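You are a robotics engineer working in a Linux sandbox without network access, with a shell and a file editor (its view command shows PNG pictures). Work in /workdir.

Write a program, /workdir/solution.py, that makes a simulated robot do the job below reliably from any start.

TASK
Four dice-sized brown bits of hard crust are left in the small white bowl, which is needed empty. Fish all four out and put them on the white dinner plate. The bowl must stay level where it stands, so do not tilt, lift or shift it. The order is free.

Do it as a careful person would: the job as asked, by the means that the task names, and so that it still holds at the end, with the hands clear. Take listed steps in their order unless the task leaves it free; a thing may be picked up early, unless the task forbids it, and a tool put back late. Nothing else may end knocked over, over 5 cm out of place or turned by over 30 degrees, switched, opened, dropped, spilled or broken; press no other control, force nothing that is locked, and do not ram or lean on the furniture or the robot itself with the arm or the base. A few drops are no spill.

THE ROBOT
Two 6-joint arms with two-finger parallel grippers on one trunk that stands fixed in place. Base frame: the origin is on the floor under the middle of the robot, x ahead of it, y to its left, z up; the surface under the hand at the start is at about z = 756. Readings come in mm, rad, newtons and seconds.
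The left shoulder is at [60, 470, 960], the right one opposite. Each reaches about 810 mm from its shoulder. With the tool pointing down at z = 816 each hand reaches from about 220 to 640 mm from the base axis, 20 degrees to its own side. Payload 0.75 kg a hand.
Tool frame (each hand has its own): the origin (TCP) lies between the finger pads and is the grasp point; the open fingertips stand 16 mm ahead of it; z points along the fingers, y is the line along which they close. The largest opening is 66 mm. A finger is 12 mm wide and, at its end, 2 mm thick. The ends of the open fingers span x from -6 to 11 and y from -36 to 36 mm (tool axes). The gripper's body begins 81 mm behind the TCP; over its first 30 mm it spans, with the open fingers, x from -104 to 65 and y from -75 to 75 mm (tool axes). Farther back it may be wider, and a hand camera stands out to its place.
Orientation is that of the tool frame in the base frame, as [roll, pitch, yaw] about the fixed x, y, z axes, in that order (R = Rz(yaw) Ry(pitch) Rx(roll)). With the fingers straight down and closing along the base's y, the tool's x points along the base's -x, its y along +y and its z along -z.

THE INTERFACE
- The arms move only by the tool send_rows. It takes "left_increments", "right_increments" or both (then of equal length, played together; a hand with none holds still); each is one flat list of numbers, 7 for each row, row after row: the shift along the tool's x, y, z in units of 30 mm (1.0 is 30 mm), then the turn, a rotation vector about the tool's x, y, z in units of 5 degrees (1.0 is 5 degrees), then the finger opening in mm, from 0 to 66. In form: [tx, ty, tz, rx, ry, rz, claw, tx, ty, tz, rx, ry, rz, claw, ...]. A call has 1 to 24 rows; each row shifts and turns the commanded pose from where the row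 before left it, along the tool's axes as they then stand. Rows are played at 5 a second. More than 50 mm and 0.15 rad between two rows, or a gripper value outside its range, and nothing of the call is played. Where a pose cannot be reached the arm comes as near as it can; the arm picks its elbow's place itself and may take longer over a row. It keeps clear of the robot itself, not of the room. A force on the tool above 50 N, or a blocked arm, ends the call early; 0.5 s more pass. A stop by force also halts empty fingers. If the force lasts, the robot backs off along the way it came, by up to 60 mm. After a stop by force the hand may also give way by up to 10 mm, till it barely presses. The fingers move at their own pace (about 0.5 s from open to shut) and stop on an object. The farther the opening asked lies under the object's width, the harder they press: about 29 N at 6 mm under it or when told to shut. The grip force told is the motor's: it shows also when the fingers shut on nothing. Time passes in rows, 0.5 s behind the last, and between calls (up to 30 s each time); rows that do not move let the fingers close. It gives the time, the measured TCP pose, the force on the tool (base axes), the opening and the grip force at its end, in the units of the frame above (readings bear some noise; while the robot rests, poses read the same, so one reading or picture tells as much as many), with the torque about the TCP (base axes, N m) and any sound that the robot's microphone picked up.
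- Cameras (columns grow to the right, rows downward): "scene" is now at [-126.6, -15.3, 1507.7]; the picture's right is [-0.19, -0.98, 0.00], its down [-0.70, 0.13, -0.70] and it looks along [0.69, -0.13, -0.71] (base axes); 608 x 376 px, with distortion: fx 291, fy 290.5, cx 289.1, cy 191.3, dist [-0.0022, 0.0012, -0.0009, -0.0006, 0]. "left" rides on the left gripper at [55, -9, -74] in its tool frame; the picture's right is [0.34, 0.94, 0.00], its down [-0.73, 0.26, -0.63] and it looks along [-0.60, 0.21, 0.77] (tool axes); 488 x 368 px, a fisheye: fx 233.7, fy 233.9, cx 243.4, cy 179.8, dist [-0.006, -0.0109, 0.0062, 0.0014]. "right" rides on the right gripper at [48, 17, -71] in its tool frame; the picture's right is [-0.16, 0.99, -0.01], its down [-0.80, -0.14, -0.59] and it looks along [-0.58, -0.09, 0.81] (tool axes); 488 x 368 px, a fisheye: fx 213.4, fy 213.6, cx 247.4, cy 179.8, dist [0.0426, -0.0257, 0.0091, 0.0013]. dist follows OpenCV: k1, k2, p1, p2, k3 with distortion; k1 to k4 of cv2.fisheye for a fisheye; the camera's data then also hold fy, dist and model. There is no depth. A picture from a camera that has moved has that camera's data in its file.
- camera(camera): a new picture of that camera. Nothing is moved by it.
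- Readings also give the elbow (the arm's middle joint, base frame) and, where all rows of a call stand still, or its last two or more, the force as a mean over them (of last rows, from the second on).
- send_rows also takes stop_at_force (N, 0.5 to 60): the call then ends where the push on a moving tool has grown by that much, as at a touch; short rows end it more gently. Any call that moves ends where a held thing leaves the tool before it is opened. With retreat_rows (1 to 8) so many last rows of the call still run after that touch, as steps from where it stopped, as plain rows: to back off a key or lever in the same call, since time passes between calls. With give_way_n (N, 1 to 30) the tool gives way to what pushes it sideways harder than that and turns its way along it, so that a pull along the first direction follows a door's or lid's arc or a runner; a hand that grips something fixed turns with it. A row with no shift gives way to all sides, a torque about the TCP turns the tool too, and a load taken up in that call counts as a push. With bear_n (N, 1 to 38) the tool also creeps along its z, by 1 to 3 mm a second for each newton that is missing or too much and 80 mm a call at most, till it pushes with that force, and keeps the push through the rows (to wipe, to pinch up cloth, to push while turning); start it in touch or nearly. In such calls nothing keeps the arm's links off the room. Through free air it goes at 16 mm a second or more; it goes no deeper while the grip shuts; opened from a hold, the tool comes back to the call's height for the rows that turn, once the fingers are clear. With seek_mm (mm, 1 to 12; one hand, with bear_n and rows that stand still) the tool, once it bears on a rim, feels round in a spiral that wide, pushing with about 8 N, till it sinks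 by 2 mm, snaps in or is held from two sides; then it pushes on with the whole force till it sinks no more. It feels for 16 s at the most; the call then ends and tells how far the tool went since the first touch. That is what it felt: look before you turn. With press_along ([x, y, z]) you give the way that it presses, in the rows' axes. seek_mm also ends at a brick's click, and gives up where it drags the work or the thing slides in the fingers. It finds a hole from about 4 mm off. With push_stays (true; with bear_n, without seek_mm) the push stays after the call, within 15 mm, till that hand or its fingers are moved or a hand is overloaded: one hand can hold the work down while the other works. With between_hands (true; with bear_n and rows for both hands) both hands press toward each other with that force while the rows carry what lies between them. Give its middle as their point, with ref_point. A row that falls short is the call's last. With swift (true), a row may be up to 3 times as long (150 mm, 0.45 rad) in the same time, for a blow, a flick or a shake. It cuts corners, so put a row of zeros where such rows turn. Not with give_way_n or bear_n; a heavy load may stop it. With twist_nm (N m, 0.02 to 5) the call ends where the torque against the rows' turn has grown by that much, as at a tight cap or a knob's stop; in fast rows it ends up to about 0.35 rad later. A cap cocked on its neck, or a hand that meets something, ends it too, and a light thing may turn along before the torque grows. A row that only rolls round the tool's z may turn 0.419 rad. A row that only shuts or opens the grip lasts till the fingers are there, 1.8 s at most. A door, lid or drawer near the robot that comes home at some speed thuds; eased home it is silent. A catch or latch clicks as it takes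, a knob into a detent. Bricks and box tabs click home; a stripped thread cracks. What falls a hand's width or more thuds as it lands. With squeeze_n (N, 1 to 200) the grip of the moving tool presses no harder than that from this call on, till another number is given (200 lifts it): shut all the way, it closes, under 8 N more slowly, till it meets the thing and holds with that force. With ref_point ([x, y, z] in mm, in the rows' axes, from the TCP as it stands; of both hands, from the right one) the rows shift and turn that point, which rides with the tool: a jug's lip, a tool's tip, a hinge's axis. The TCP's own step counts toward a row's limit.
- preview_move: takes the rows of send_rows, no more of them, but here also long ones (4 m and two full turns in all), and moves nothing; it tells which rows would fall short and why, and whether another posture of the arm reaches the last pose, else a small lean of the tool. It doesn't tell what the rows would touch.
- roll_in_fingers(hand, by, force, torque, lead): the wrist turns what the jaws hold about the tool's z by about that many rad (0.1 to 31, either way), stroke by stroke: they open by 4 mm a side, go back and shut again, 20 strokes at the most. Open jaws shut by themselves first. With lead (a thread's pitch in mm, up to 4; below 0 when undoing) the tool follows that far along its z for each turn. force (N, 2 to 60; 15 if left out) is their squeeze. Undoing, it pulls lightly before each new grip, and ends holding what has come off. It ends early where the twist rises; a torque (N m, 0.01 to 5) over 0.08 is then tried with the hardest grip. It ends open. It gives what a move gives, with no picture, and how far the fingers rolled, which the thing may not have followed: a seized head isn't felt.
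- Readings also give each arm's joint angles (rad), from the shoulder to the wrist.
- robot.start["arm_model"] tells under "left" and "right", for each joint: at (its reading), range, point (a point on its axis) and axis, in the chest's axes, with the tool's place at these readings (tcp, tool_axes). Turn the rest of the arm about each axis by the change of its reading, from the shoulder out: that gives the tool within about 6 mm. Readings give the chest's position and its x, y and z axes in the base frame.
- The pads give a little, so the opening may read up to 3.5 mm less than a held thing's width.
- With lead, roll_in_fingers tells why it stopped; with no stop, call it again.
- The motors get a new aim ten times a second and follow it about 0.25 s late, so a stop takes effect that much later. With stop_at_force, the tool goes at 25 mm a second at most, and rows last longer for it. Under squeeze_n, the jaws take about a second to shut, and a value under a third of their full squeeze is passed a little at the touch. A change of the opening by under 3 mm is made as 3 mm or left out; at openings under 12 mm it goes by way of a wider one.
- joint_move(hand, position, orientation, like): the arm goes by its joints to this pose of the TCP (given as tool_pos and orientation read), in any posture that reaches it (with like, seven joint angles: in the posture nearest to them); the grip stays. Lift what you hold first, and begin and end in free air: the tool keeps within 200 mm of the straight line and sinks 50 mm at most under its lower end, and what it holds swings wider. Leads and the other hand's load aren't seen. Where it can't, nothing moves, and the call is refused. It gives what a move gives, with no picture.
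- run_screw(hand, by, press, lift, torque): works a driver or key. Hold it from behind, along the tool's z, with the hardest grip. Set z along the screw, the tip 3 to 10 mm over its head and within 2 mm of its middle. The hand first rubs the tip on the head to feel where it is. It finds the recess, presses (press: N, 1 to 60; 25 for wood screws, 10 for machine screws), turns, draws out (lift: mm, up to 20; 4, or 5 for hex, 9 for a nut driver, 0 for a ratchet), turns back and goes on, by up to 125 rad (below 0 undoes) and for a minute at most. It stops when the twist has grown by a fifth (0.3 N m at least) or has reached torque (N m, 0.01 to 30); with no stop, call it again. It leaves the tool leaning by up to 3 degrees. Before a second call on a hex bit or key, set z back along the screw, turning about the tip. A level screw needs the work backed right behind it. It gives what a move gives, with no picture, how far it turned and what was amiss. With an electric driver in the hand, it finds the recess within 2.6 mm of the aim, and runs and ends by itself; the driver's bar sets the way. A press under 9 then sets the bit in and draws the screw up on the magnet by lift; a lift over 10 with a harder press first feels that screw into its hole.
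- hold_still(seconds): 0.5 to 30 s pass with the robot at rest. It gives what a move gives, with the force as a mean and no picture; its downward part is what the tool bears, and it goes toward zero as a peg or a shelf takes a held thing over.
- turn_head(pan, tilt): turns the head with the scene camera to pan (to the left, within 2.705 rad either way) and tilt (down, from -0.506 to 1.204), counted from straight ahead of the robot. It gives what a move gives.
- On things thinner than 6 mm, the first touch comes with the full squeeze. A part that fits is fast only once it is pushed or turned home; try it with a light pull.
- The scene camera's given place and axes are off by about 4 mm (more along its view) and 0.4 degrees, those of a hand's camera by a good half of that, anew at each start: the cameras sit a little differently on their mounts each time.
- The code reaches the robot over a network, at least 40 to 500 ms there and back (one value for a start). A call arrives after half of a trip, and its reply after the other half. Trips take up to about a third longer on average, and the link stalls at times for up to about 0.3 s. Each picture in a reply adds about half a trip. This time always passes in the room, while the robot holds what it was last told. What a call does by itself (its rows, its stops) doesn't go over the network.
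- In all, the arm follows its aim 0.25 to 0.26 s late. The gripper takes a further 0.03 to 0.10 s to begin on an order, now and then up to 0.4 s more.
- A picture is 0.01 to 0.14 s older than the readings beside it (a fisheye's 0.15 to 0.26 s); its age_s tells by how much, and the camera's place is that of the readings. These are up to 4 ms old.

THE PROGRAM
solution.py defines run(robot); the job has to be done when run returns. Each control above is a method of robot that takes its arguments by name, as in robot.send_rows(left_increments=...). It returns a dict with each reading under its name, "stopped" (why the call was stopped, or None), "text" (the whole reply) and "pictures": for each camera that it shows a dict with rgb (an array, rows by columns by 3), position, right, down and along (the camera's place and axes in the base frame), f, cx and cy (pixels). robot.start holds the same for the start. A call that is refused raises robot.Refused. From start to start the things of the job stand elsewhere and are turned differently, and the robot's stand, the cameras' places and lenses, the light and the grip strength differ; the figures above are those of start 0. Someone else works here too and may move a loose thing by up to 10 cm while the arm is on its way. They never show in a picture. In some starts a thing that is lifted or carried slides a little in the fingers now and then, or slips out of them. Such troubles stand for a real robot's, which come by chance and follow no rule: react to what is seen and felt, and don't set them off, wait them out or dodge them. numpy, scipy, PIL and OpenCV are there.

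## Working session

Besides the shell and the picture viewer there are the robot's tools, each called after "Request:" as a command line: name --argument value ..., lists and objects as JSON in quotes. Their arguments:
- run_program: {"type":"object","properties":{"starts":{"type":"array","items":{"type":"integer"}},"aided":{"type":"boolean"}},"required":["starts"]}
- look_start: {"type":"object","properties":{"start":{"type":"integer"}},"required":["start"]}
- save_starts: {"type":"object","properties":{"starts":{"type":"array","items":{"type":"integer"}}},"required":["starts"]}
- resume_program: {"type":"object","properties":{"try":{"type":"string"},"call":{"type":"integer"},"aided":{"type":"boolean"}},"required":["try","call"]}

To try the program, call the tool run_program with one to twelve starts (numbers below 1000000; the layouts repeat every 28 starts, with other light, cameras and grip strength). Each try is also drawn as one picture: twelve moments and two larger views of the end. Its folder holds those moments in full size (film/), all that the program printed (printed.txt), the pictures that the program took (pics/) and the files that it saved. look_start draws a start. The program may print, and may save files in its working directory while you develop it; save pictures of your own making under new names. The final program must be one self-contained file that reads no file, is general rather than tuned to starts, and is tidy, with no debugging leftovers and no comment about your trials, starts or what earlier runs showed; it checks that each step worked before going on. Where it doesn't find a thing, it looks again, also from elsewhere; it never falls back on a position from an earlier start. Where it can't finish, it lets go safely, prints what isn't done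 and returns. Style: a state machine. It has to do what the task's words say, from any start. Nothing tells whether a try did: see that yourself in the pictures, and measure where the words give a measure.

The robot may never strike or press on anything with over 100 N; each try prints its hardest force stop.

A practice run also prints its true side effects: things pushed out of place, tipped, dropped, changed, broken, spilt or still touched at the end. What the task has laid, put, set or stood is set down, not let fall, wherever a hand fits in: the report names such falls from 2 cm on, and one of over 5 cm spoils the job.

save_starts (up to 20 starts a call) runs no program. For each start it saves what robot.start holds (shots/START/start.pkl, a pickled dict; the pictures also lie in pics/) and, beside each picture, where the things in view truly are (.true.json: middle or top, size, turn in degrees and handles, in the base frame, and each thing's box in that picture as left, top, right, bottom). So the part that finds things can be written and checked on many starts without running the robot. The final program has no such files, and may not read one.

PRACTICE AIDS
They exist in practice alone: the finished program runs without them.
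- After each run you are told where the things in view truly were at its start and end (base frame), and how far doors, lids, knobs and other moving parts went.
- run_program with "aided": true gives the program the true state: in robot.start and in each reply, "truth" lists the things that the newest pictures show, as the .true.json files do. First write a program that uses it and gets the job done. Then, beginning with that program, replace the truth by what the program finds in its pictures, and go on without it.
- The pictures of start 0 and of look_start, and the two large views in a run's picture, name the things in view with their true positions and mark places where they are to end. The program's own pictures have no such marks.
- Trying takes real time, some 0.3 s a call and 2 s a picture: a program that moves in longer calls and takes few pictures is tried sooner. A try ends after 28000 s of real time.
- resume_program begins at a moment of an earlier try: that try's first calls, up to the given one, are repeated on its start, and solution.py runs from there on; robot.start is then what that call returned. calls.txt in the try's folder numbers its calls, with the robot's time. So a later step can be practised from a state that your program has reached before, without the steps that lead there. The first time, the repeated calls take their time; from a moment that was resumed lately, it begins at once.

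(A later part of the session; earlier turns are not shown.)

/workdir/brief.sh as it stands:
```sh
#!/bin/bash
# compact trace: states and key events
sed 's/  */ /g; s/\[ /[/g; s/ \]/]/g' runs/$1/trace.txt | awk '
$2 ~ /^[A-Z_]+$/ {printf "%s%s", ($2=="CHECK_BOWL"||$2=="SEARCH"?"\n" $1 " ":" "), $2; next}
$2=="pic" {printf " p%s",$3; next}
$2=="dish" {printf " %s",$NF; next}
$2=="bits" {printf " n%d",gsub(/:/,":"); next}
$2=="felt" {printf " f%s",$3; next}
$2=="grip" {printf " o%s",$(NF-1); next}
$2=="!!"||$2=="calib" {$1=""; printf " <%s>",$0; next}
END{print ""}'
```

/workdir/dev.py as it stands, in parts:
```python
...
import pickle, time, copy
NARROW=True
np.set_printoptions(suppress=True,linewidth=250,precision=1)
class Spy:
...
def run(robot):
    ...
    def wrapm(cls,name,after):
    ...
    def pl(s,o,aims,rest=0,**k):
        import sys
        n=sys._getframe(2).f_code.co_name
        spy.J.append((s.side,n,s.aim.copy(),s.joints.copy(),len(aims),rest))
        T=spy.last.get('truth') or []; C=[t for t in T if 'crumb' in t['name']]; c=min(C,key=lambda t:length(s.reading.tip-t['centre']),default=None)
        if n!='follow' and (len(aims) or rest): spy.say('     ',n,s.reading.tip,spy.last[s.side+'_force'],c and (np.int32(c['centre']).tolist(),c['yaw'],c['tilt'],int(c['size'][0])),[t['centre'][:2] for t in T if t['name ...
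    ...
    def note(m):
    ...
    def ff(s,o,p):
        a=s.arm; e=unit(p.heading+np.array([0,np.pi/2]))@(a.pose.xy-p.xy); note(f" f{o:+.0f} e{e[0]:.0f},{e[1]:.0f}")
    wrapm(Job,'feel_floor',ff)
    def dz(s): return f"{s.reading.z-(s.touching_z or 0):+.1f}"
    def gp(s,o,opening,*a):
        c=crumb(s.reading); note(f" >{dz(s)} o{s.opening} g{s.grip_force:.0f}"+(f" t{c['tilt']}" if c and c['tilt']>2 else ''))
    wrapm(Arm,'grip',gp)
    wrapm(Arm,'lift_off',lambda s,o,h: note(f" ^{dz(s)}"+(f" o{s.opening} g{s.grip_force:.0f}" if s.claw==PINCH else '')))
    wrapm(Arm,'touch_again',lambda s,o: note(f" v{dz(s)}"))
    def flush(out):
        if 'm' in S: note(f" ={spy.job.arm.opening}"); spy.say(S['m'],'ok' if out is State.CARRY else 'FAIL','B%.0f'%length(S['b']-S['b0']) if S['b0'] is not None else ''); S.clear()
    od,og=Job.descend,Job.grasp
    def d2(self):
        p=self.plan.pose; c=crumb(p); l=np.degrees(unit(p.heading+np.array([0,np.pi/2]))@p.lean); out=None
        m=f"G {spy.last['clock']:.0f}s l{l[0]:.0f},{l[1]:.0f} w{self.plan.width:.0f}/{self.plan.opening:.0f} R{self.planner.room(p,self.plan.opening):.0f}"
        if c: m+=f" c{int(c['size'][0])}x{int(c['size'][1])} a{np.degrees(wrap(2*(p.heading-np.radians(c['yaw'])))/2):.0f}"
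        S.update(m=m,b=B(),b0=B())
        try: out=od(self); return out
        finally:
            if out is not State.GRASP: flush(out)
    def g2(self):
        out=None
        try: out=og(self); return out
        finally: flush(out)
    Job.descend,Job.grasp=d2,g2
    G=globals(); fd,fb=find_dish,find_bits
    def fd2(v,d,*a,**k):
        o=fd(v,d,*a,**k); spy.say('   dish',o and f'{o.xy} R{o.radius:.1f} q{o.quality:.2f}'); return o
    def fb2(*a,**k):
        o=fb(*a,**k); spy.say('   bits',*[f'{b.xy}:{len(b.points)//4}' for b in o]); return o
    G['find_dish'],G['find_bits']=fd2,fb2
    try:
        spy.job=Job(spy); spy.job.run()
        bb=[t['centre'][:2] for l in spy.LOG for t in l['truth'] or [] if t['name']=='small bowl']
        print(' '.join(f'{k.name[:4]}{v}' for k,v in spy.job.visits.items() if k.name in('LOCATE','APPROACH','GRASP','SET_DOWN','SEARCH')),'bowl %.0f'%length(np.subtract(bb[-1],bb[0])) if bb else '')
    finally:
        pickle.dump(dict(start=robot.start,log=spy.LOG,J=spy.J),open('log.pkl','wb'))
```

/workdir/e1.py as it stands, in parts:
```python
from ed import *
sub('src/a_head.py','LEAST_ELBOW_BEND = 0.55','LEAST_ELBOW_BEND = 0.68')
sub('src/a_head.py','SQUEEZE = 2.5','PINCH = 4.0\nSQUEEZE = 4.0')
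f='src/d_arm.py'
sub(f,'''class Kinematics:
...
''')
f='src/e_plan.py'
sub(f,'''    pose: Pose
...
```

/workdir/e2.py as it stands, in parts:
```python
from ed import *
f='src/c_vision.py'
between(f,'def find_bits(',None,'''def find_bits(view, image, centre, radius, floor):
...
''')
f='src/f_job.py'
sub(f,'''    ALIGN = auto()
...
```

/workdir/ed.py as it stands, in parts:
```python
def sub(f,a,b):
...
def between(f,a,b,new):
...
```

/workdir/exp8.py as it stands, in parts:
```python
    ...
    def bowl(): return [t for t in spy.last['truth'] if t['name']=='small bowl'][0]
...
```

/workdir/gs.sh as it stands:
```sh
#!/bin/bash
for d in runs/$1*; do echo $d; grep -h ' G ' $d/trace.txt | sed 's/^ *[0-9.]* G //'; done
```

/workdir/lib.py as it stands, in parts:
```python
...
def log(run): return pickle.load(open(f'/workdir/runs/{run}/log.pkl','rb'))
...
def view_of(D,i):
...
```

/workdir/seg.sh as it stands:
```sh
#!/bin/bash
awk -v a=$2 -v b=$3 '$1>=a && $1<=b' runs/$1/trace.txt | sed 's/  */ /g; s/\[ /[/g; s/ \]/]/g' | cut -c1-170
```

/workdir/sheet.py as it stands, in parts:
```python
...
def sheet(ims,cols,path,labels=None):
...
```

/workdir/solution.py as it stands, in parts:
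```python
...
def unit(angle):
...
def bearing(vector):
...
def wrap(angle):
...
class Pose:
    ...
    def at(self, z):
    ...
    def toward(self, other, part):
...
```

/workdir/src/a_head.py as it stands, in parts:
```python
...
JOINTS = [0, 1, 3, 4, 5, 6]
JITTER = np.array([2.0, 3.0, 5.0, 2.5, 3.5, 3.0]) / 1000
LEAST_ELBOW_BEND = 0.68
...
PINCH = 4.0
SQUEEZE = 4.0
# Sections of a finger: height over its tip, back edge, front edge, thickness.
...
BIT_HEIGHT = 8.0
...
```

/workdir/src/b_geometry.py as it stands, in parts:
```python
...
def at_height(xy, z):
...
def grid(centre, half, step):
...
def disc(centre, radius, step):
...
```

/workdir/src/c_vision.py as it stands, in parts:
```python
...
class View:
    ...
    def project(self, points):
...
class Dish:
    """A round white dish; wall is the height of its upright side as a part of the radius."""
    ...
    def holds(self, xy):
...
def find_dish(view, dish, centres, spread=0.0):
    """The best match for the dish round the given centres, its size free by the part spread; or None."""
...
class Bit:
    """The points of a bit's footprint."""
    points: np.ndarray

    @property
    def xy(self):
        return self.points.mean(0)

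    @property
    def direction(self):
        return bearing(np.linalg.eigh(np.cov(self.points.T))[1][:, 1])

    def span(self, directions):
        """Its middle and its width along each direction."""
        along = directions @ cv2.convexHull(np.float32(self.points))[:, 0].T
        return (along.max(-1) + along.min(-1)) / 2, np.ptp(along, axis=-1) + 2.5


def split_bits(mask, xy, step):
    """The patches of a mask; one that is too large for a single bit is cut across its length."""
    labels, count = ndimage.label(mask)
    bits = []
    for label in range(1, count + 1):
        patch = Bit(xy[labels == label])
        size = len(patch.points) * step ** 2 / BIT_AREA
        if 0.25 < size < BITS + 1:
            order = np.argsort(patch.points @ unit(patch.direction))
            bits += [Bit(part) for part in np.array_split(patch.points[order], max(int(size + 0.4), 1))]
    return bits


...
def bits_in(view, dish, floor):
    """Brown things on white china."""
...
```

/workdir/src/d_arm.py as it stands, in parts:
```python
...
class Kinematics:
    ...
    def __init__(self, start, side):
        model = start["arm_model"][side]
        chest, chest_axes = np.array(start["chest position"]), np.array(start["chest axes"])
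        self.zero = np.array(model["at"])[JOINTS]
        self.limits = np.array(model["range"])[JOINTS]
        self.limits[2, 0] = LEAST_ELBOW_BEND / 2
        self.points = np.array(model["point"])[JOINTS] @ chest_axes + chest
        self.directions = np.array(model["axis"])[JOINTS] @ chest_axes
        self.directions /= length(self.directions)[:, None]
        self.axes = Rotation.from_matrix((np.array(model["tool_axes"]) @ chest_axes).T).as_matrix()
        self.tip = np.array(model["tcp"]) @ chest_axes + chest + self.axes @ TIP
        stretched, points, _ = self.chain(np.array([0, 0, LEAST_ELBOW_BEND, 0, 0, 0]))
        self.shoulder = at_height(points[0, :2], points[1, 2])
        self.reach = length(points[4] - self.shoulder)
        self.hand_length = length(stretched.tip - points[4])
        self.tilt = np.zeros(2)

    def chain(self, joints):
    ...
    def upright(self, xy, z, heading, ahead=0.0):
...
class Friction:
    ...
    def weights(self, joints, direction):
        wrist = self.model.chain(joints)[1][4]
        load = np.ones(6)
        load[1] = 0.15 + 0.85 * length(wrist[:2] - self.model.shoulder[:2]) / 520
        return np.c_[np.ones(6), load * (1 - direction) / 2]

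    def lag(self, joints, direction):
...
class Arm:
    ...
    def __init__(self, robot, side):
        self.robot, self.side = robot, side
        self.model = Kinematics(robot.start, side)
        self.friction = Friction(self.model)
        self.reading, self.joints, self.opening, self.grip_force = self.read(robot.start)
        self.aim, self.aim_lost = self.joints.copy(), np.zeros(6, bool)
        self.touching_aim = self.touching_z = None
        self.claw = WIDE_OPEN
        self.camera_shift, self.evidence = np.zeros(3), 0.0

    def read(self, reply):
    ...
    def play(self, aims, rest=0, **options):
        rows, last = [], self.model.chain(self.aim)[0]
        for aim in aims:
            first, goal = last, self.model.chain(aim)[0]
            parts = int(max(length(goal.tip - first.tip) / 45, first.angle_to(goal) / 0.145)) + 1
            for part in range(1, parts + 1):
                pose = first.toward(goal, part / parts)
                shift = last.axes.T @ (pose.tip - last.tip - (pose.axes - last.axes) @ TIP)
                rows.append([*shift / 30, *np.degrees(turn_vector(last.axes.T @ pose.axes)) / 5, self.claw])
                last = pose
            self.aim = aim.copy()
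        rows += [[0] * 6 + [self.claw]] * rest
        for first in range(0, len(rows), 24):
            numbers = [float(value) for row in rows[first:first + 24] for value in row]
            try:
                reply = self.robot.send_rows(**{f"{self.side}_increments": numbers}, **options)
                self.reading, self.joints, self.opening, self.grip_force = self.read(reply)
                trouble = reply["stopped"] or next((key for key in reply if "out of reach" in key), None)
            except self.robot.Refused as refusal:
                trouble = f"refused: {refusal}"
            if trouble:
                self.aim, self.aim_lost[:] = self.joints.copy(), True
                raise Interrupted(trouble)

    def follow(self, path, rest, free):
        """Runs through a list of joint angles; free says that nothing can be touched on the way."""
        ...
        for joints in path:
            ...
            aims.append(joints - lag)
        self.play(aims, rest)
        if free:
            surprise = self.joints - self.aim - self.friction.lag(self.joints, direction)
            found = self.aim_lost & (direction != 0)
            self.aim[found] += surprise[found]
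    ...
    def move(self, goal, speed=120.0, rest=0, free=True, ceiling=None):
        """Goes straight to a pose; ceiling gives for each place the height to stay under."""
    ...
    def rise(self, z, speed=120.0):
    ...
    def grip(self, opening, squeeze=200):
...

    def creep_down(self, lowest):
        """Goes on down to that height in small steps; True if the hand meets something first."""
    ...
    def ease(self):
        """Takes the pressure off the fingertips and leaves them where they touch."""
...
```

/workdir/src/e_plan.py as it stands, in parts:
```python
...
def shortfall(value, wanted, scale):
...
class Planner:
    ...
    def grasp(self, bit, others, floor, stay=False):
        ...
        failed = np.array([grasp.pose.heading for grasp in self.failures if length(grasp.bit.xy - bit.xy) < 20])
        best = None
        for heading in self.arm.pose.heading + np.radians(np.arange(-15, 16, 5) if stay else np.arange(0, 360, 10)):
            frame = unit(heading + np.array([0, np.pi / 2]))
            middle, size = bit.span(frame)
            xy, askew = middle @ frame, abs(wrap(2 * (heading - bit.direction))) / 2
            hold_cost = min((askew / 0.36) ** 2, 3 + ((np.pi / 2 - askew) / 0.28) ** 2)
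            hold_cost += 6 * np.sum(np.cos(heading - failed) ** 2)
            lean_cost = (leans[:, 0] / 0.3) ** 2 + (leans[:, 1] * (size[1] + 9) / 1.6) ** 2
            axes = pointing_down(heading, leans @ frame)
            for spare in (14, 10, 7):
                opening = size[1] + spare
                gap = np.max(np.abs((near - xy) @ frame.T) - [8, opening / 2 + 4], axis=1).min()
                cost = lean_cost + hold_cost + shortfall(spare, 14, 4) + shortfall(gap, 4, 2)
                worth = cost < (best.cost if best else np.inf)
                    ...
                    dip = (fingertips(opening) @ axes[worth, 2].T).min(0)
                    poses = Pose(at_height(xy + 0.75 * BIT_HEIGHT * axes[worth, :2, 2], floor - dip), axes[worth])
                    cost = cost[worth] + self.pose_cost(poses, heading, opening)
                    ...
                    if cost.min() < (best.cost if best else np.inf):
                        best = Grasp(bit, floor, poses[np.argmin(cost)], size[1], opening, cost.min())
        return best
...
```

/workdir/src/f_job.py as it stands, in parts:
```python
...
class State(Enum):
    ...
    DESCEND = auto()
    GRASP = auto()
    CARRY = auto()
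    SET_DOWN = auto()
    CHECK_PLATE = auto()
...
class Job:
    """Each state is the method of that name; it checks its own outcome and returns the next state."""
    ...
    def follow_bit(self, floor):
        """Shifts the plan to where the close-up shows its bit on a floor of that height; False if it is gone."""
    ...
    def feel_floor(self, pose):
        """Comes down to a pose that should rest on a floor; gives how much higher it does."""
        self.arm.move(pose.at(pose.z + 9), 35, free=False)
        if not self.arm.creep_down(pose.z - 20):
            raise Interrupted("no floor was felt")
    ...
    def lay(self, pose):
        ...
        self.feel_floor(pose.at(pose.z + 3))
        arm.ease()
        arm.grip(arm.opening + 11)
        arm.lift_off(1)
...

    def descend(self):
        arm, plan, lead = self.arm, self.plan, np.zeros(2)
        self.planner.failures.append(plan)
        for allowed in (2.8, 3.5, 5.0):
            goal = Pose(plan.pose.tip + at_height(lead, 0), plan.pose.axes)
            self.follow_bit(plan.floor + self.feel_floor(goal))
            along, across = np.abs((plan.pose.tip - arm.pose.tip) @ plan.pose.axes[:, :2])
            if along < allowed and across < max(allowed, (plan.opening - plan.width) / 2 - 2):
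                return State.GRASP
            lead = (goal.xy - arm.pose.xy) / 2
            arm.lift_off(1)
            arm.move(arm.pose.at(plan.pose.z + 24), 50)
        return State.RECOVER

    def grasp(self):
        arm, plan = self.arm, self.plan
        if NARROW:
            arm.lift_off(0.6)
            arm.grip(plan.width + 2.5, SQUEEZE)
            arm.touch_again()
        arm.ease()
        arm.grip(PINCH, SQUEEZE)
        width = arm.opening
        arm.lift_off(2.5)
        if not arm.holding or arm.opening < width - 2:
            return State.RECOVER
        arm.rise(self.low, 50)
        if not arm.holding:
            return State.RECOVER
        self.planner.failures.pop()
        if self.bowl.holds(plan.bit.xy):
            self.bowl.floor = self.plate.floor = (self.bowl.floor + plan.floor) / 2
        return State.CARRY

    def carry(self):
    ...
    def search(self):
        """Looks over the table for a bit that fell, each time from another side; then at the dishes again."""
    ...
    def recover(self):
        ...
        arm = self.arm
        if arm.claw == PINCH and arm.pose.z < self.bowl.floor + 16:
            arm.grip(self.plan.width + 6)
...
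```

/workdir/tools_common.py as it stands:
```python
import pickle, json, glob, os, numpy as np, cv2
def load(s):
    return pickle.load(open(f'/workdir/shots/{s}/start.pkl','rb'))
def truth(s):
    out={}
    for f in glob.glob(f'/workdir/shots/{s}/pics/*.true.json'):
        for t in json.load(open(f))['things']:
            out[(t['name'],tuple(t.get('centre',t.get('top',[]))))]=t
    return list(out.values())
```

```bash
cd /workdir; ./gs.sh 020; ./brief.sh 020_start10 | cut -c1-150 | sed 's/CHECK_/C/g; s/APPROACH/APP/g' | head -24
```

```text
runs/020_start10
31s l6,3 w12/26 R6 c17x11 a-10 f-3 e1,-1(1) ^+1.6 >+1.6 o16.1 g0 v+0.0 >-0.2 o9.0 g9(1) ^+6.1 o9.0 g9 =9.0 ok B1
86s l-14,6 w14/28 R4 c19x11 a-14 f+2 e2,-2 ^+1.3 f-0 e-3,-2(1) ^+2.9 f+9 e-1,-2 ^+17.2 =27.5 FAIL B1
126s l26,-3 w22/36 R6 c21x11 a70 f-2 e0,-1(1) ^+0.9 >+0.9 o26.0 g0 v+0.2 >+0.3 o19.6 g4 t7(1) =5.3 FAIL B0
166s l20,3 w19/29 R5 c19x11 a-79 f+2 e-1,1(1) ^+2.5 >+2.4 o23.1 g0 v-0.1 >-0.2 o16.9 g5(1) ^+2.9 o16.9 g5 =4.2 FAIL B0
197s l11,3 w16/26 R6 c19x11 a17 f-1 e-2,1(2) ^+0.8(1) >+0.9 o19.6 g0 t136 v+0.1 >-0.4 o6.8 g15 t92(1) ^+3.3 o6.8 g14(1) =6.8 ok B1
258s l14,11 w14/24 R3 c19x13 a1 f+2 e-1,1(1) ^+3.1(1) >+2.8 o18.0 g0 v-0.3 >+4.1 o4.0 g0 ^+3.5 o4.0 g0 =4.0 FAIL B1
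292s l29,0 w22/36 R6 c21x11 a77 f-1 e-0,-1(2) ^+1.1(1) >+1.1 o25.5 g0 v+0.3 >+0.0 o17.8 g4(1) ^+4.7 o11.7 g3 =11.7 FAIL B1
334s l-11,-6 w17/27 R5 c21x11 a12 f+0 e-1,1 ^+3.0(1) >+3.1 o20.0 g0 v-0.2 >+1.0 o9.5 g9(4) ^+4.4 o9.5 g9 =9.5 ok B4
402s l29,-3 w20/27 R0 c19x13 a80 f+1 e-1,-1 ^+1.5 >+0.8 o22.9 g0 v+0.4 >+3.2 o8.4 g3 ^+2.8 o4.0 g0 =4.0 FAIL B0
435s l20,3 w21/28 R0 c19x13 a40 f+1 e1,0 ^+0.8 >+0.8 o24.0 g0 v+0.1 >+0.7 o14.5 g4(1) =4.0 FAIL B1
470s l20,3 w15/22 R2 c19x13 a-7 f+1 e-1,-0 ^+1.7(1) >+1.5 o17.8 g0 v-0.1 >+0.2 o10.6 g4(2) ^+2.7 o9.2 g15(1) =3.3(6) FAIL B7
runs/020_start3
31s l11,-3 w13/27 R6 c19x12 a-2 f-4 e0,-1(2) ^+1.3(1) >+1.8 o17.0 g0 v+0.3 >+0.8 o9.7 g5(3) ^+5.0 o9.7 g5 =9.7 ok B5
105s l23,-3 w17/31 R5 c23x12 a-20 f+0 e1,-0(1) ^+0.8(1) >+3.1 o20.6 g0 v+0.1 >+0.0 o10.9 g6(3) ^+4.0 o10.9 g6 =10.9 ok B3
172s l26,0 w14/28 R6 c19x11 a14 f-4 e-2,-2(2) ^+0.9(1) >+1.4 o18.0 g0 v+0.2 >-0.0 o10.2 g5(3) ^+3.8 o10.2 g5 =10.2 ok B4
246s l14,0 w19/33 R6 c18x12 a82 f+1 e-0,-2(2) ^+1.2 >+1.7 o22.8 g0 v+0.1 >+0.2 o17.3 g4(4) ^+3.3 o17.3 g3(1) =17.2 ok B3
runs/020_start4
27s l6,0 w12/26 R8 c18x12 a-24 f-5 e1,-1(1) ^+4.3(1) >+4.3 o15.6 g0 v+0.4 >+2.3 o9.4 g2(3) ^+6.5 o9.4 g3 =9.4 ok B3
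82s l17,0 w13/27 R6 c19x11 a-0 f-3 e-2,-0(1) ^+1.8(1) >+2.3 o16.9 g0 v-0.1 >-0.0 o9.9 g11(2) ^+4.0 o9.9 g11 =9.9 ok B2
144s l20,0 w16/30 R7 c18x12 a12 f-0 e-1,1(1) ^+1.7(2) >+3.6 o16.9 g0 v+0.2 >+1.6 o8.6 g6(1) ^+2.6 o8.6 g5 =8.1 ok B1
204s l26,0 w23/37 R7 c24x13 a-73 f+2 e-0,-1(1) ^+3.0(1) f+0 e-2,1(1) ^+1.1(1) >+1.6 o26.5 g0 v+0.4 >+1.7 o17.4 g3(1) ^+3.3 o12.5 g6(3) =12.5 FAIL B6
246s l26,0 w26/40 R2 c24x13 a84 f+3 e-1,3(1) ^+2.6(1) >+2.7 o29.6 g0 v+0.5 >+2.1 o19.5 g2 t3(1) ^+4.6 o19.5 g2(1) =19.5 ok B0
 LOCATE p0 q1.00 q0.92 SURVEY p1 o0.0 p2 p3 q1.00 o66.0 p4 p5 q1.00 q0.81 q1.00 q0.80 q1.00 q0.80 q1.00 q0.80 < calib True [-2.3 1.6] [-1.9 0.8 -1.6] 
16.0 CBOWL p6 q1.00 n4 APP p7 q0.98 n4 ALIGN o26.0 p8 n4 DESCEND f-2.7 n4 GRASP o16.1 o9.0 G CARRY p9 q0.88 SET_DOWN p10 f-0.7 o19.6 CP
75.1 CBOWL p12 q1.00 n3 APP p13 q0.96 n3 ALIGN o27.5 p14 n3 DESCEND f1.9 n3 f-0.3 n3 f9.2 n3 G RECOVER
114.8 CBOWL p15 q1.00 n3 APP p16 q1.00 n3 ALIGN o36.1 p17 n3 DESCEND f-1.9 n3 GRASP o26.0 o19.6 < !! stopped in row 1 (left hand): the held 
146.3 CBOWL p18 q1.00 n3 APP p19 q0.99 n3 ALIGN o29.9 p20 n3 DESCEND f2.0 n3 GRASP o23.1 o16.9 < !! stopped in row 6 (left hand): the held t
186.3 CBOWL p21 q1.00 n3 APP p22 q0.98 n3 ALIGN o26.6 p23 n2 DESCEND f-0.7 n2 GRASP o19.6 o6.8 G CARRY p24 q1.00 SET_DOWN p25 f0.1 o17.4 CHE
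242.1 CBOWL p27 q0.99 n2 APP p28 q1.00 n2 ALIGN o24.2 p29 n1 DESCEND f1.7 n1 GRASP o18.0 o4.0 G RECOVER o20.0
276.7 CBOWL p30 q1.00 n2 APP p31 q0.99 n2 ALIGN o35.4 p32 n1 DESCEND f-0.8 n1 GRASP o25.5 o17.8 G RECOVER o27.9
311.6 CBOWL p33 q1.00 n2 APP p34 q0.97 n2 ALIGN o27.1 p35 n2 DESCEND f0.1 n2 GRASP o20.0 o9.5 G CARRY p36 q0.94 SET_DOWN p37 f-0.1 o20.5 CHE
381.3 CBOWL p39 q0.99 n1 APP p40 q1.00 n1 ALIGN o26.8 p41 n1 DESCEND f1.0 n1 GRASP o22.9 o8.4 G RECOVER o26.0
422.4 CBOWL p42 q1.00 n1 APP p43 q0.99 n1 ALIGN o27.9 p44 n1 DESCEND f1.1 n1 GRASP o24.0 o14.5 < !! stopped in row 1 (left hand): the held t
458.3 CBOWL p45 q1.00 n1 APP p46 q0.99 n1 ALIGN o22.0 p47 n1 DESCEND f1.4 n1 GRASP o17.8 o10.6 < !! stopped in row 1 (left hand): the held t
489.9 CBOWL p48 q1.00 n1
493.0 SEARCH p49 n3 p50 n8 APP p51 n0
504.6 CBOWL p52 q1.00 n1
506.6 SEARCH p53 n2 APP p54 n4 ALIGN o29.9 p55 n2 RECOVER
538.7 CBOWL p56 q1.00 n1 APP p57 q0.96 n1
548.0 CBOWL p58 q1.00 n1
551.7 SEARCH p59 n3 APP p60 n4
567.6 CBOWL p61 q1.00 n1 APP p62 q0.95 n1
576.8 CBOWL p63 q1.00 n1
580.4 SEARCH p64 n4 p65 n11 APP p66 n0
592.6 CBOWL p67 q1.00 n1 APP p68 q0.97 n1
601.2 CBOWL p69 q1.00 n1
```

```bash
cd /workdir && cat > showbits.py <<'E'
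from lib import *
# top-down rectified views round the bowl with found outlines
D=log(sys.argv[1]); ims=[]
for i in map(int,sys.argv[2:]):
    l=D['log'][i]; v=view_of(D,i); b=Dish(**l['bowl'])
    if l['tag']!='ALIGN':
        f=find_dish(v,b,disc(b.xy,130,6.),.13); b.xy=f.xy if f else b.xy
    s=0.3; xy=grid(b.xy,57,s); px=np.float32(v.project(at_height(xy,b.floor+4)))
    im=cv2.remap(np.uint8(l['pic']['rgb']),px[...,0],px[...,1],cv2.INTER_CUBIC)
    for bit in bits_in(v,b,b.floor):
        cv2.polylines(im,[cv2.convexHull(np.int32((bit.points-xy[0,0])/s))],1,(0,0,255),1)
    ims.append(im[::-1].copy())
sheet(ims,min(len(ims),4),'/tmp/s.png',[f"{i} {D['log'][int(i)]['tag']}" for i in sys.argv[2:]])
E
python3 showbits.py 020_start10 12 13 14 28 29 34 40 46
```

```text
(no output)
```

View /tmp/s.png

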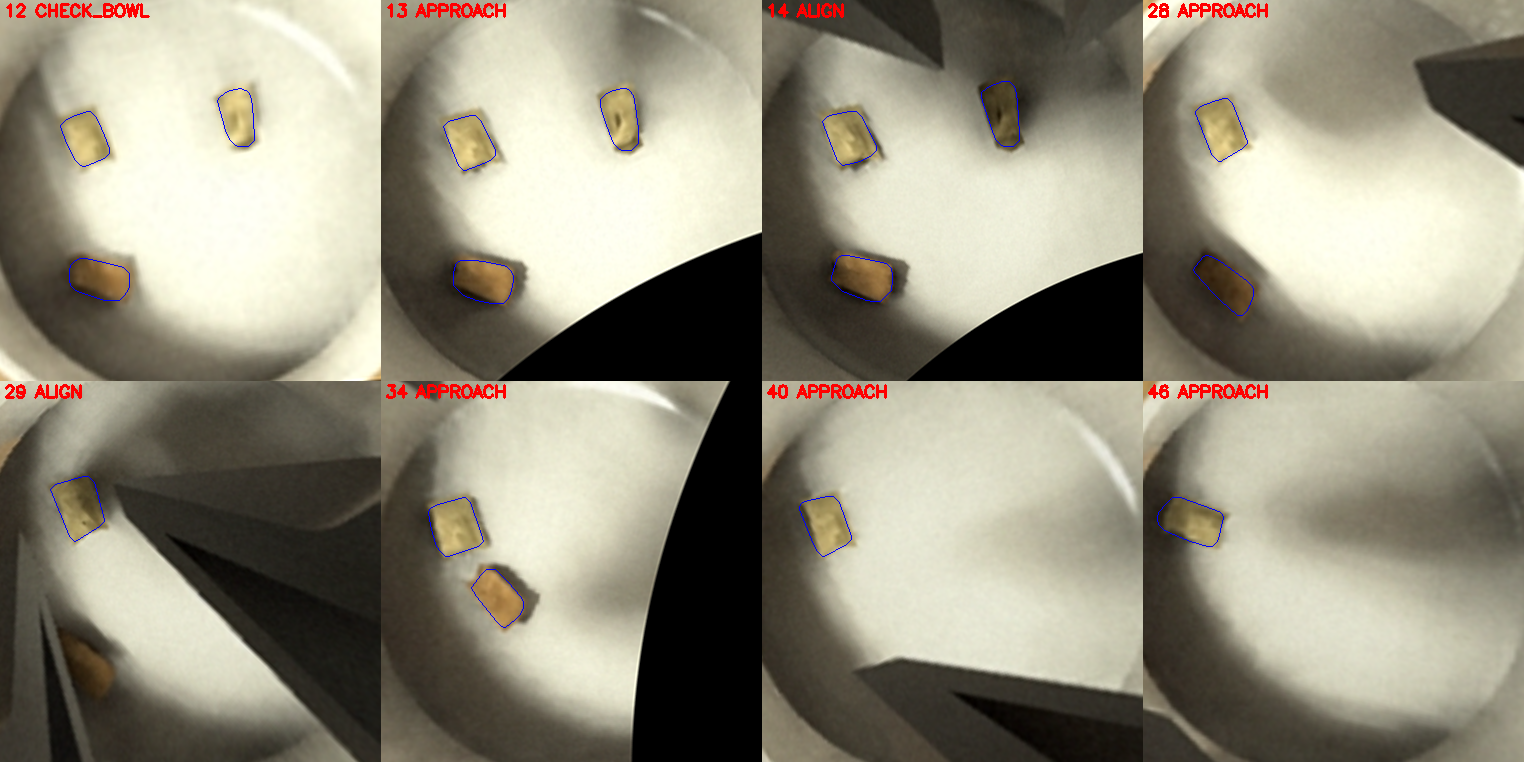

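```bash
cd /workdir && cat > drift.py <<'E'
import sys,re,glob,numpy as np,collections
S=collections.defaultdict(list)
for d in [d for a in sys.argv[1:] for d in sorted(glob.glob(f'runs/{a}*'))]:
    last=None; cur=None; st=''
    for line in open(d+'/trace.txt'):
        w=line.split()
        if re.fullmatch('[A-Z_]+',w[1]) and w[1]!='G':
            st=w[1]
            if st=='DESCEND': n=collections.Counter(); cur=None
        m=re.search(r'^ *[\d.]+ +(\w+) \[([^\]]*)\].*\[\[([-\d., ]+)\]\] o ([\d.]+)',line)
        if not m: continue
        tip=np.array(m[2].split(),float); b=np.array(m[3].split(','),float)
        if st in('DESCEND','GRASP') and last is not None:
            if cur is None or cur[0]!=m[1]:
                n[m[1]]+=1; cur=[m[1],np.zeros(4)]; S[m[1]+str(n[m[1]])].append(cur[1])
            sh=np.array([60,470*(1 if d.endswith('start10') or b[1]>0 else -1)]); u=(b-sh)/np.linalg.norm(b-sh); F=np.array([u,[-u[1],u[0]]])
            cur[1][:2]+=F@(b-last[0])
            if abs(tip[2]-last[1][2])<1.3 or m[1]!='creep_down': cur[1][2:]+=F@(tip-last[1])[:2]
        last=(b,tip)
np.set_printoptions(precision=1,suppress=True)
for k,v in S.items():
    v=np.array(v)
    if len(v)>2: print(k.ljust(13),len(v),'bowl mean',v[:,:2].mean(0),'sd',v[:,:2].std(0),'tip mean',v[:,2:].mean(0),'sd',v[:,2:].std(0))
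E
python3 drift.py 020; echo; python3 drift.py 016_start1/ 016_start3;echo; ./seg.sh 020_start3 173 191 | cut -c1-130
```

```text
creep_down1   20 bowl mean [1.  0.1] sd [0.8 0.6] tip mean [ 1.5 -0. ] sd [1.  0.5]
lift_off1     20 bowl mean [-0.3 -0.1] sd [0.8 0.6] tip mean [-0.3 -0.1] sd [1.1 0.4]
grip1         19 bowl mean [0. 0.] sd [0. 0.] tip mean [0.3 0.1] sd [0.6 0.3]
touch_again1  19 bowl mean [0. 0.] sd [0. 0.] tip mean [-0.8  0. ] sd [0.8 0.4]
ease1         19 bowl mean [-0.1  0. ] sd [0.6 0.3] tip mean [ 0.  -0.1] sd [0.6 0.2]
grip2         19 bowl mean [ 0.3 -0.3] sd [1.2 1.5] tip mean [0.3 0. ] sd [0.5 0.4]
lift_off2     20 bowl mean [-0. -0.] sd [0.5 0.3] tip mean [ 0.8 -0.1] sd [0.9 0.4]


 174.1 move [448.6 -709.6 780.2] h169 l[25.8 0.] err [0.4 2.5 1.2] F [0.5, -1.3, 5.9] o 28.1
 175.2 creep_down [449.7 -706.9 780.] [4.3, -4.1, 5.7] ([442, -716, 771], -25.0, 0, 19) [[402.0, -705.0]] o 28.1 0.0
 176.4 creep_down [449. -706.4 776.3] [0.3, -0.8, 6.2] ([442, -716, 771], -25.0, 0, 19) [[402.0, -705.0]] o 28.1 0.1
 177.5 creep_down [449.5 -707. 775.6] [2.4, -3.0, 5.7] ([442, -716, 771], -25.0, 0, 19) [[402.0, -705.0]] o 28.1 0.1
 178.5 creep_down [449.2 -706.8 773.4] [1.8, -1.7, 5.0] ([442, -716, 771], -25.0, 0, 19) [[402.0, -705.0]] o 28.1 0.0
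 179.6 creep_down [449.5 -706.9 771.3] [1.8, -1.2, 5.3] ([442, -716, 771], -25.0, 0, 19) [[402.0, -705.0]] o 28.1 0.0
 180.6 creep_down [449.2 -706.9 769.1] [1.7, -1.6, 5.5] ([442, -716, 771], -25.0, 0, 19) [[402.0, -705.0]] o 28.1 0.0
 181.7 creep_down [449.3 -707. 767.4] [2.3, -2.3, 5.5] ([442, -716, 771], -25.0, 0, 19) [[402.0, -705.0]] o 28.1 0.1
 182.7 creep_down [450.1 -707.3 767.2] [0.2, -1.1, 8.7] ([442, -717, 771], -25.0, 0, 19) [[403.0, -705.0]] o 28.1 0.0
 183.8 creep_down [451.1 -708.1 767.4] [4.0, -3.6, 8.4] ([443, -718, 771], -25.0, 0, 19) [[404.0, -706.0]] o 28.1 0.1
 183.8 felt -3.8
 183.8 bits [445.4 -709.2]:181
 183.8 GRASP
 184.9 lift_off [450.9 -707.3 767.3] [7.8, -4.5, -8.1] ([443, -717, 771], -25.0, 0, 19) [[403.0, -706.0]] o 27.9 0.2
 185.9 lift_off [450.5 -707.4 767.3] [10.4, -7.6, -9.8] ([443, -717, 771], -25.0, 0, 19) [[403.0, -706.0]] o 28.1 0.1
 187.1 lift_off [450.4 -706.9 768.3] [10.4, -5.8, -8.6] ([443, -717, 771], -25.0, 0, 19) [[403.0, -706.0]] o 28.1 0.2
 188.7 grip [451.1 -706.6 768.8] [10.1, -5.6, -7.9] ([443, -716, 771], -22.0, 0, 19) [[403.0, -706.0]] o 18.0 0.1
 189.8 touch_again [449. -705.6 767.5] [4.5, -3.8, 4.7] ([443, -716, 771], -21.0, 0, 19) [[403.0, -706.0]] o 18.0 0.1
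 190.8 ease [448.3 -705.7 767.2] [2.7, -1.6, -2.5] ([442, -716, 771], -21.0, 0, 19) [[402.0, -706.0]] o 17.9 0.0Traceback (most recent call last):
  File "/workdir/drift.py", line 5, in <module>
    for line in open(d+'/trace.txt'):
                ~~~~^^^^^^^^^^^^^^^^
NotADirectoryError: [Errno 20] Not a directory: 'runs/016_start1/calls.txt/trace.txt'
```

```bash
cd /workdir && ./seg.sh 020_start10 85 113 | sed 's/(\[.*\]\] o.*//' | cut -c1-110
```

```text
 85.6 move [432.9 84.4 798.5] h92 l[-14.3 5.7] err [0.5 0.3 0.5] F [2.1, -3.1, 4.9] o 27.5
 85.6 pic 14 left
 85.6 bits [391.1 35.4]:194 [387.1 77.5]:179 [433.1 85.]:169
 85.6 DESCEND
 87.1 move [433.1 86.1 781.5] h92 l[-14.3 5.7] err [0.9 3. -3.] F [-15.1, 19.1, 2.9] o 27.5
 88.0 creep_down [433.8 88.9 777.6] [-2.6, 1.3, 3.2] 
 88.9 creep_down [434.6 88.2 776.9] [3.5, -3.9, 4.8] 
 89.7 creep_down [434.7 88.3 776.3] [-0.8, -0.4, 4.1] 
 90.5 creep_down [435. 88.1 774.5] [0.8, -1.0, 4.6] 
 91.4 creep_down [435.1 88. 774.4] [-3.0, 1.8, 7.5] 
 91.4 felt 1.9
 91.4 bits [392. 35.1]:186 [388. 76.4]:173 [433.2 83.7]:163
 92.5 lift_off [434. 89. 774.7] [10.4, -11.7, -7.8] 
 93.4 lift_off [434.5 88.8 775.7] [18.2, -22.3, -5.2] 
 94.6 move [434.5 88.8 798.4] h93 l[-14.5 5.6] err [-1. -0.4 -1.5] F [0.0, -1.5, -8.4] o 27.5
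 95.8 move [432.1 83.9 783.4] h92 l[-14.3 5.7] err [0.3 -0.2 1.] F [-13.5, 17.6, 4.2] o 27.5
 96.7 creep_down [432.6 83.2 781.9] [-14.8, 18.1, 3.4] 
 97.5 creep_down [433.4 82.4 781.8] [-6.8, 9.2, 4.8] 
 98.3 creep_down [433.5 82.1 778.5] [-15.5, 17.9, 2.8] 
 99.2 creep_down [434.1 81.3 778.2] [-4.5, 6.6, 4.6] 
 100.0 creep_down [433.8 82.1 775.2] [-9.8, 13.4, 3.6] 
 100.8 creep_down [434.3 80.8 775.1] [-1.4, 1.7, 4.6] 
 101.6 creep_down [434.3 80.9 774.2] [-15.6, 19.3, 6.2] 
 102.5 creep_down [434.5 80.7 774.1] [-3.3, 5.7, 8.1] 
 102.5 felt -0.3
 102.5 bits [391.9 35.1]:186 [387.9 76.5]:174 [433.1 83.8]:163
 103.3 lift_off [434.4 80.7 774.] [14.4, -16.6, -4.7] 
 104.2 lift_off [434. 81.3 774.2] [8.1, -9.9, -7.3] 
 105.0 lift_off [434.7 80.6 777.] [15.6, -19.6, -6.2] 
 106.2 move [434.7 80.6 798.1] h93 l[-13.6 6.2] err [0.7 -0.4 -0.3] F [-0.2, -0.1, -8.0] o 27.5
 107.5 move [431.9 86.6 783.1] h92 l[-14.3 5.7] err [1.3 0.3 1.5] F [14.3, -17.1, -5.1] o 27.5
 108.3 creep_down [433.1 87.2 783.5] [15.6, -21.0, -4.3] 
 109.1 creep_down [433.2 87. 783.5] [7.7, -12.9, -4.9] 
 110.0 creep_down [433.6 86.2 783.9] [10.7, -14.2, -3.0] 
 110.8 creep_down [433.8 86. 783.9] [1.6, -2.3, -1.5] 
 111.6 creep_down [434.2 85.5 783.3] [2.5, -1.9, -2.3] 
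 111.6 felt 9.2
 111.6 bits [396.1 33.4]:151 [392.5 70.9]:138 [433.6 77.5]:133
 112.6 lift_off [436.4 82.8 800.5] [11.5, -14.1, -6.6] 
```

```bash
cd /workdir && cat > e3.py <<'E'
from ed import *
sub('src/a_head.py','SQUEEZE = 4.0','SQUEEZE = 5.0\nLIGHT_SQUEEZE = 3.0')
sub('src/a_head.py','JITTER =','SHOULDER, ELBOW, WRIST = 1, 2, [3, 4]\nJITTER =')
f='src/d_arm.py'
sub(f,'self.limits[2, 0]','self.limits[ELBOW, 0]')
sub(f,'load[1] =','load[SHOULDER] =')
sub(f,'''        self.touching_aim = self.touching_z = None
''','''        self.direction = np.zeros(6)
        self.pressed = 0.0
''')
sub(f,'''                self.aim, self.aim_lost[:] = self.joints.copy(), True
''','''                self.aim, self.aim_lost[:], self.direction[:] = self.joints.copy(), True, 0
''')
sub(f,'''        self.play(aims, rest)
        if free:''','''        self.play(aims, rest)
        self.direction = np.where(direction != 0, direction, self.direction)
        if free:''')
between(f,'    def creep_down(self',None,'''    def levers(self):
        """How far the fingertips move for a turn of each joint."""
        pose, points, directions = self.model.chain(self.joints)
        return np.cross(directions, pose.tip - points)

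    def nudge(self, lift, strain, xy=None):
        """A small step: the shoulder lifts the fingertips, the wrist steers them to xy, the elbow rests.

        strain says how far the shoulder's friction is taken up: 1 is about to rise, -1 about to sink.
        """
        levers, change, direction = self.levers(), np.zeros(6), self.direction.copy()
        change[SHOULDER] = lift / levers[SHOULDER, 2]
        direction[[SHOULDER, ELBOW]] = strain * np.sign(levers[SHOULDER, 2]), 0
        if xy is not None:
            miss = xy - self.reading.xy - 0.6 * change @ levers[:, :2]
            for joint, angle in zip(WRIST, np.linalg.lstsq(levers[WRIST, :2].T, miss, rcond=0.2)[0]):
                if abs(angle) > JITTER[joint]:
                    change[joint], direction[joint] = 0.7 * angle, np.sign(angle)
        slack = self.friction.lag(self.joints, self.direction) - self.friction.lag(self.joints, direction)
        self.direction = direction
        self.play([self.aim + change + slack])

    def creep_down(self, xy, lowest):
        """Steps down over xy to that height; True if the hand meets something first."""
        lever = -self.levers()[SHOULDER, 2]
        sticking = 2.6 * max(1, abs(lever) / 425) ** 2
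        sliding = lever * (self.aim - self.joints)[SHOULDER] + sticking
        if self.direction[SHOULDER] * lever < abs(lever):
            self.nudge(0, -1, xy)
            return self.creep_down(xy, lowest)
        while self.reading.z > lowest:
            before = self.joints
            self.nudge(-0.5 * sticking, -1, xy)
            behind = lever * (self.aim - self.joints)[SHOULDER]
            if lever * (self.joints - before)[SHOULDER] > 0.6:
                sliding = min(sliding, behind)
            elif behind > sliding + sticking:
                self.pressed = behind - sliding
                return True
        return False

    def lift_off(self, height):
        """Lifts the fingertips off what they touch with the shoulder alone, so that they do not scrape."""
        z = self.reading.z
        self.nudge(self.pressed + height, 0.6)
        self.pressed = 0.0
        for _ in range(12):
            if self.reading.z > z + height:
                break
            self.nudge(1.2 + height / 2, 0.6)
        self.direction[SHOULDER] = np.sign(self.direction[SHOULDER])
''')
sub(f,'''        sliding = lever * (self.aim - self.joints)[SHOULDER] + sticking
        if self.direction[SHOULDER] * lever < abs(lever):
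            self.nudge(0, -1, xy)
            return self.creep_down(xy, lowest)
''','''        self.nudge(0, -1, xy)
        sliding = lever * (self.aim - self.joints)[SHOULDER] + sticking
''')
f='src/c_vision.py'
between(f,'    @property\n    def direction','def split_bits','''    @property
    def direction(self):
        _, (first, second), angle = cv2.minAreaRect(np.float32(self.points))
        box = np.radians(angle + 90 * (second > first))
        spread = bearing(np.linalg.eigh(np.cov(self.points.T))[1][:, 1])
        return bearing(unit(2 * box) + unit(2 * spread)) / 2

    def between_fingers(self, frame):
        """The middle and the width of the part that lies between fingers which close along frame[1]."""
        along, across = frame @ (self.points - self.xy).T
        across = across[np.abs(along) < 7]
        return self.xy + frame[1] * (across.max() + across.min()) / 2, np.ptp(across) + 1.2


''')
f='src/e_plan.py'
sub(f,'''            middle, size = bit.span(frame)
            xy, askew = middle @ frame, abs(wrap(2 * (heading - bit.direction))) / 2
            hold_cost = min((askew / 0.36) ** 2, 3 + ''','''            xy, width = bit.between_fingers(frame)
            askew = abs(wrap(2 * (heading - direction))) / 2
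            hold_cost = min((askew / 0.36) ** 2, 3.5 + ''')
sub(f,'''        best = None
        for heading in self.arm''','''        best, direction = None, bit.direction
        for heading in self.arm''')
sub(f,'(leans[:, 0] / 0.3) ** 2 + (leans[:, 1] * (size[1] + 9) / 1.6) ** 2','(leans[:, 0] / 0.25) ** 2 + (leans[:, 1] * (width + 9) / 1.6) ** 2')
sub(f,'for spare in (14, 10, 7):','for spare in (13, 10, 7):')
sub(f,'opening = size[1] + spare','opening = width + spare')
sub(f,'shortfall(spare, 14, 4)','shortfall(spare, 13, 4)')
sub(f,'xy + 0.75 * BIT_HEIGHT *','xy + 0.9 * BIT_HEIGHT *')
sub(f,'poses[np.argmin(cost)], size[1], opening','poses[np.argmin(cost)], width, opening')
f='src/f_job.py'
sub(f,'creep_down(pose.z - 20)','creep_down(pose.xy, pose.z - 20)')
sub(f,'''        arm.ease()
        arm.grip(arm.opening + 11)''','''        arm.grip(arm.opening + 8)''')
between(f,'    def descend(self','        self.planner.failures.pop()','''    def descend(self):
        """Feels the floor, then hovers just over it."""
        self.follow_bit(self.plan.floor + self.feel_floor(self.plan.pose))
        self.arm.lift_off(0.8)
        self.arm.nudge(0, -0.7, self.plan.pose.xy)
        return State.GRASP

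    def grasp(self):
        """Centres the bit first, so that the fingertips have hardly any way to slide on the floor."""
        arm, plan = self.arm, self.plan
        self.planner.failures.append(plan)
        arm.grip(max(plan.width - 4, PINCH + 2), LIGHT_SQUEEZE)
        arm.grip(arm.opening + 4)
        if not arm.creep_down(arm.pose.xy, plan.pose.z - 12):
            return State.RECOVER
        arm.grip(PINCH, SQUEEZE)
        return State.LIFT if arm.holding else State.RECOVER

    def lift(self):
        """Tries the hold close over the floor, and draws the bit away from the wall before raising it."""
        arm, plan = self.arm, self.plan
        arm.lift_off(2.5)
        if not arm.holding:
            return State.RECOVER
        if self.bowl.holds(plan.bit.xy):
            arm.move(arm.pose.at(plan.pose.z + 10), 25, free=False)
            middle = arm.model.upright(self.bowl.xy, plan.pose.z + 15, arm.pose.heading)
            arm.move(arm.pose.toward(middle, 0.7), 25, rest=4, free=False)
        if not arm.holding:
            return State.RECOVER
        arm.rise(self.low, 50)
        if not arm.holding:
            return State.RECOVER
''')
sub(f,'''    GRASP = auto()
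''','''    GRASP = auto()
    LIFT = auto()
''')
sub(f,'arm.pose.z < self.bowl.floor + 16','arm.pose.z < self.bowl.floor + 18')
f='dev.py'
sub(f,'''    wrapm(Arm,'touch_again',lambda s,o: note(f" v{dz(s)}"))
''','''    def cd(s,o,*a):
        if 'z' in S: note(f" v{dz(s)} p{s.pressed:.0f}")
        if 'm' in S: S['z']=s.reading.z
    wrapm(Arm,'creep_down',cd)
''')
sub(f,"(s.touching_z or 0)","S.get('z',0)")
between(f,'    def g2(self)','    G=globals()','''    def mk2(f):
        def g(self):
            out=None
            try: out=f(self); return out
            finally:
                if out is not State.LIFT: flush(out)
        return g
    Job.descend,Job.grasp,Job.lift=d2,mk2(og),mk2(Job.lift)
''')
sub(f,"n=sys._getframe(2).f_code.co_name","n=sys._getframe(2).f_code.co_name\n        if n=='nudge': n=sys._getframe(3).f_code.co_name")
sub(f,'NARROW=True\n','Job.search=lambda s: State.GIVE_UP\n')
E
python3 e3.py && cat src/*.py dev.py > solution.py && python3 -c "import ast;ast.parse(open('/workdir/solution.py').read())"
```

```text
(no output)
```

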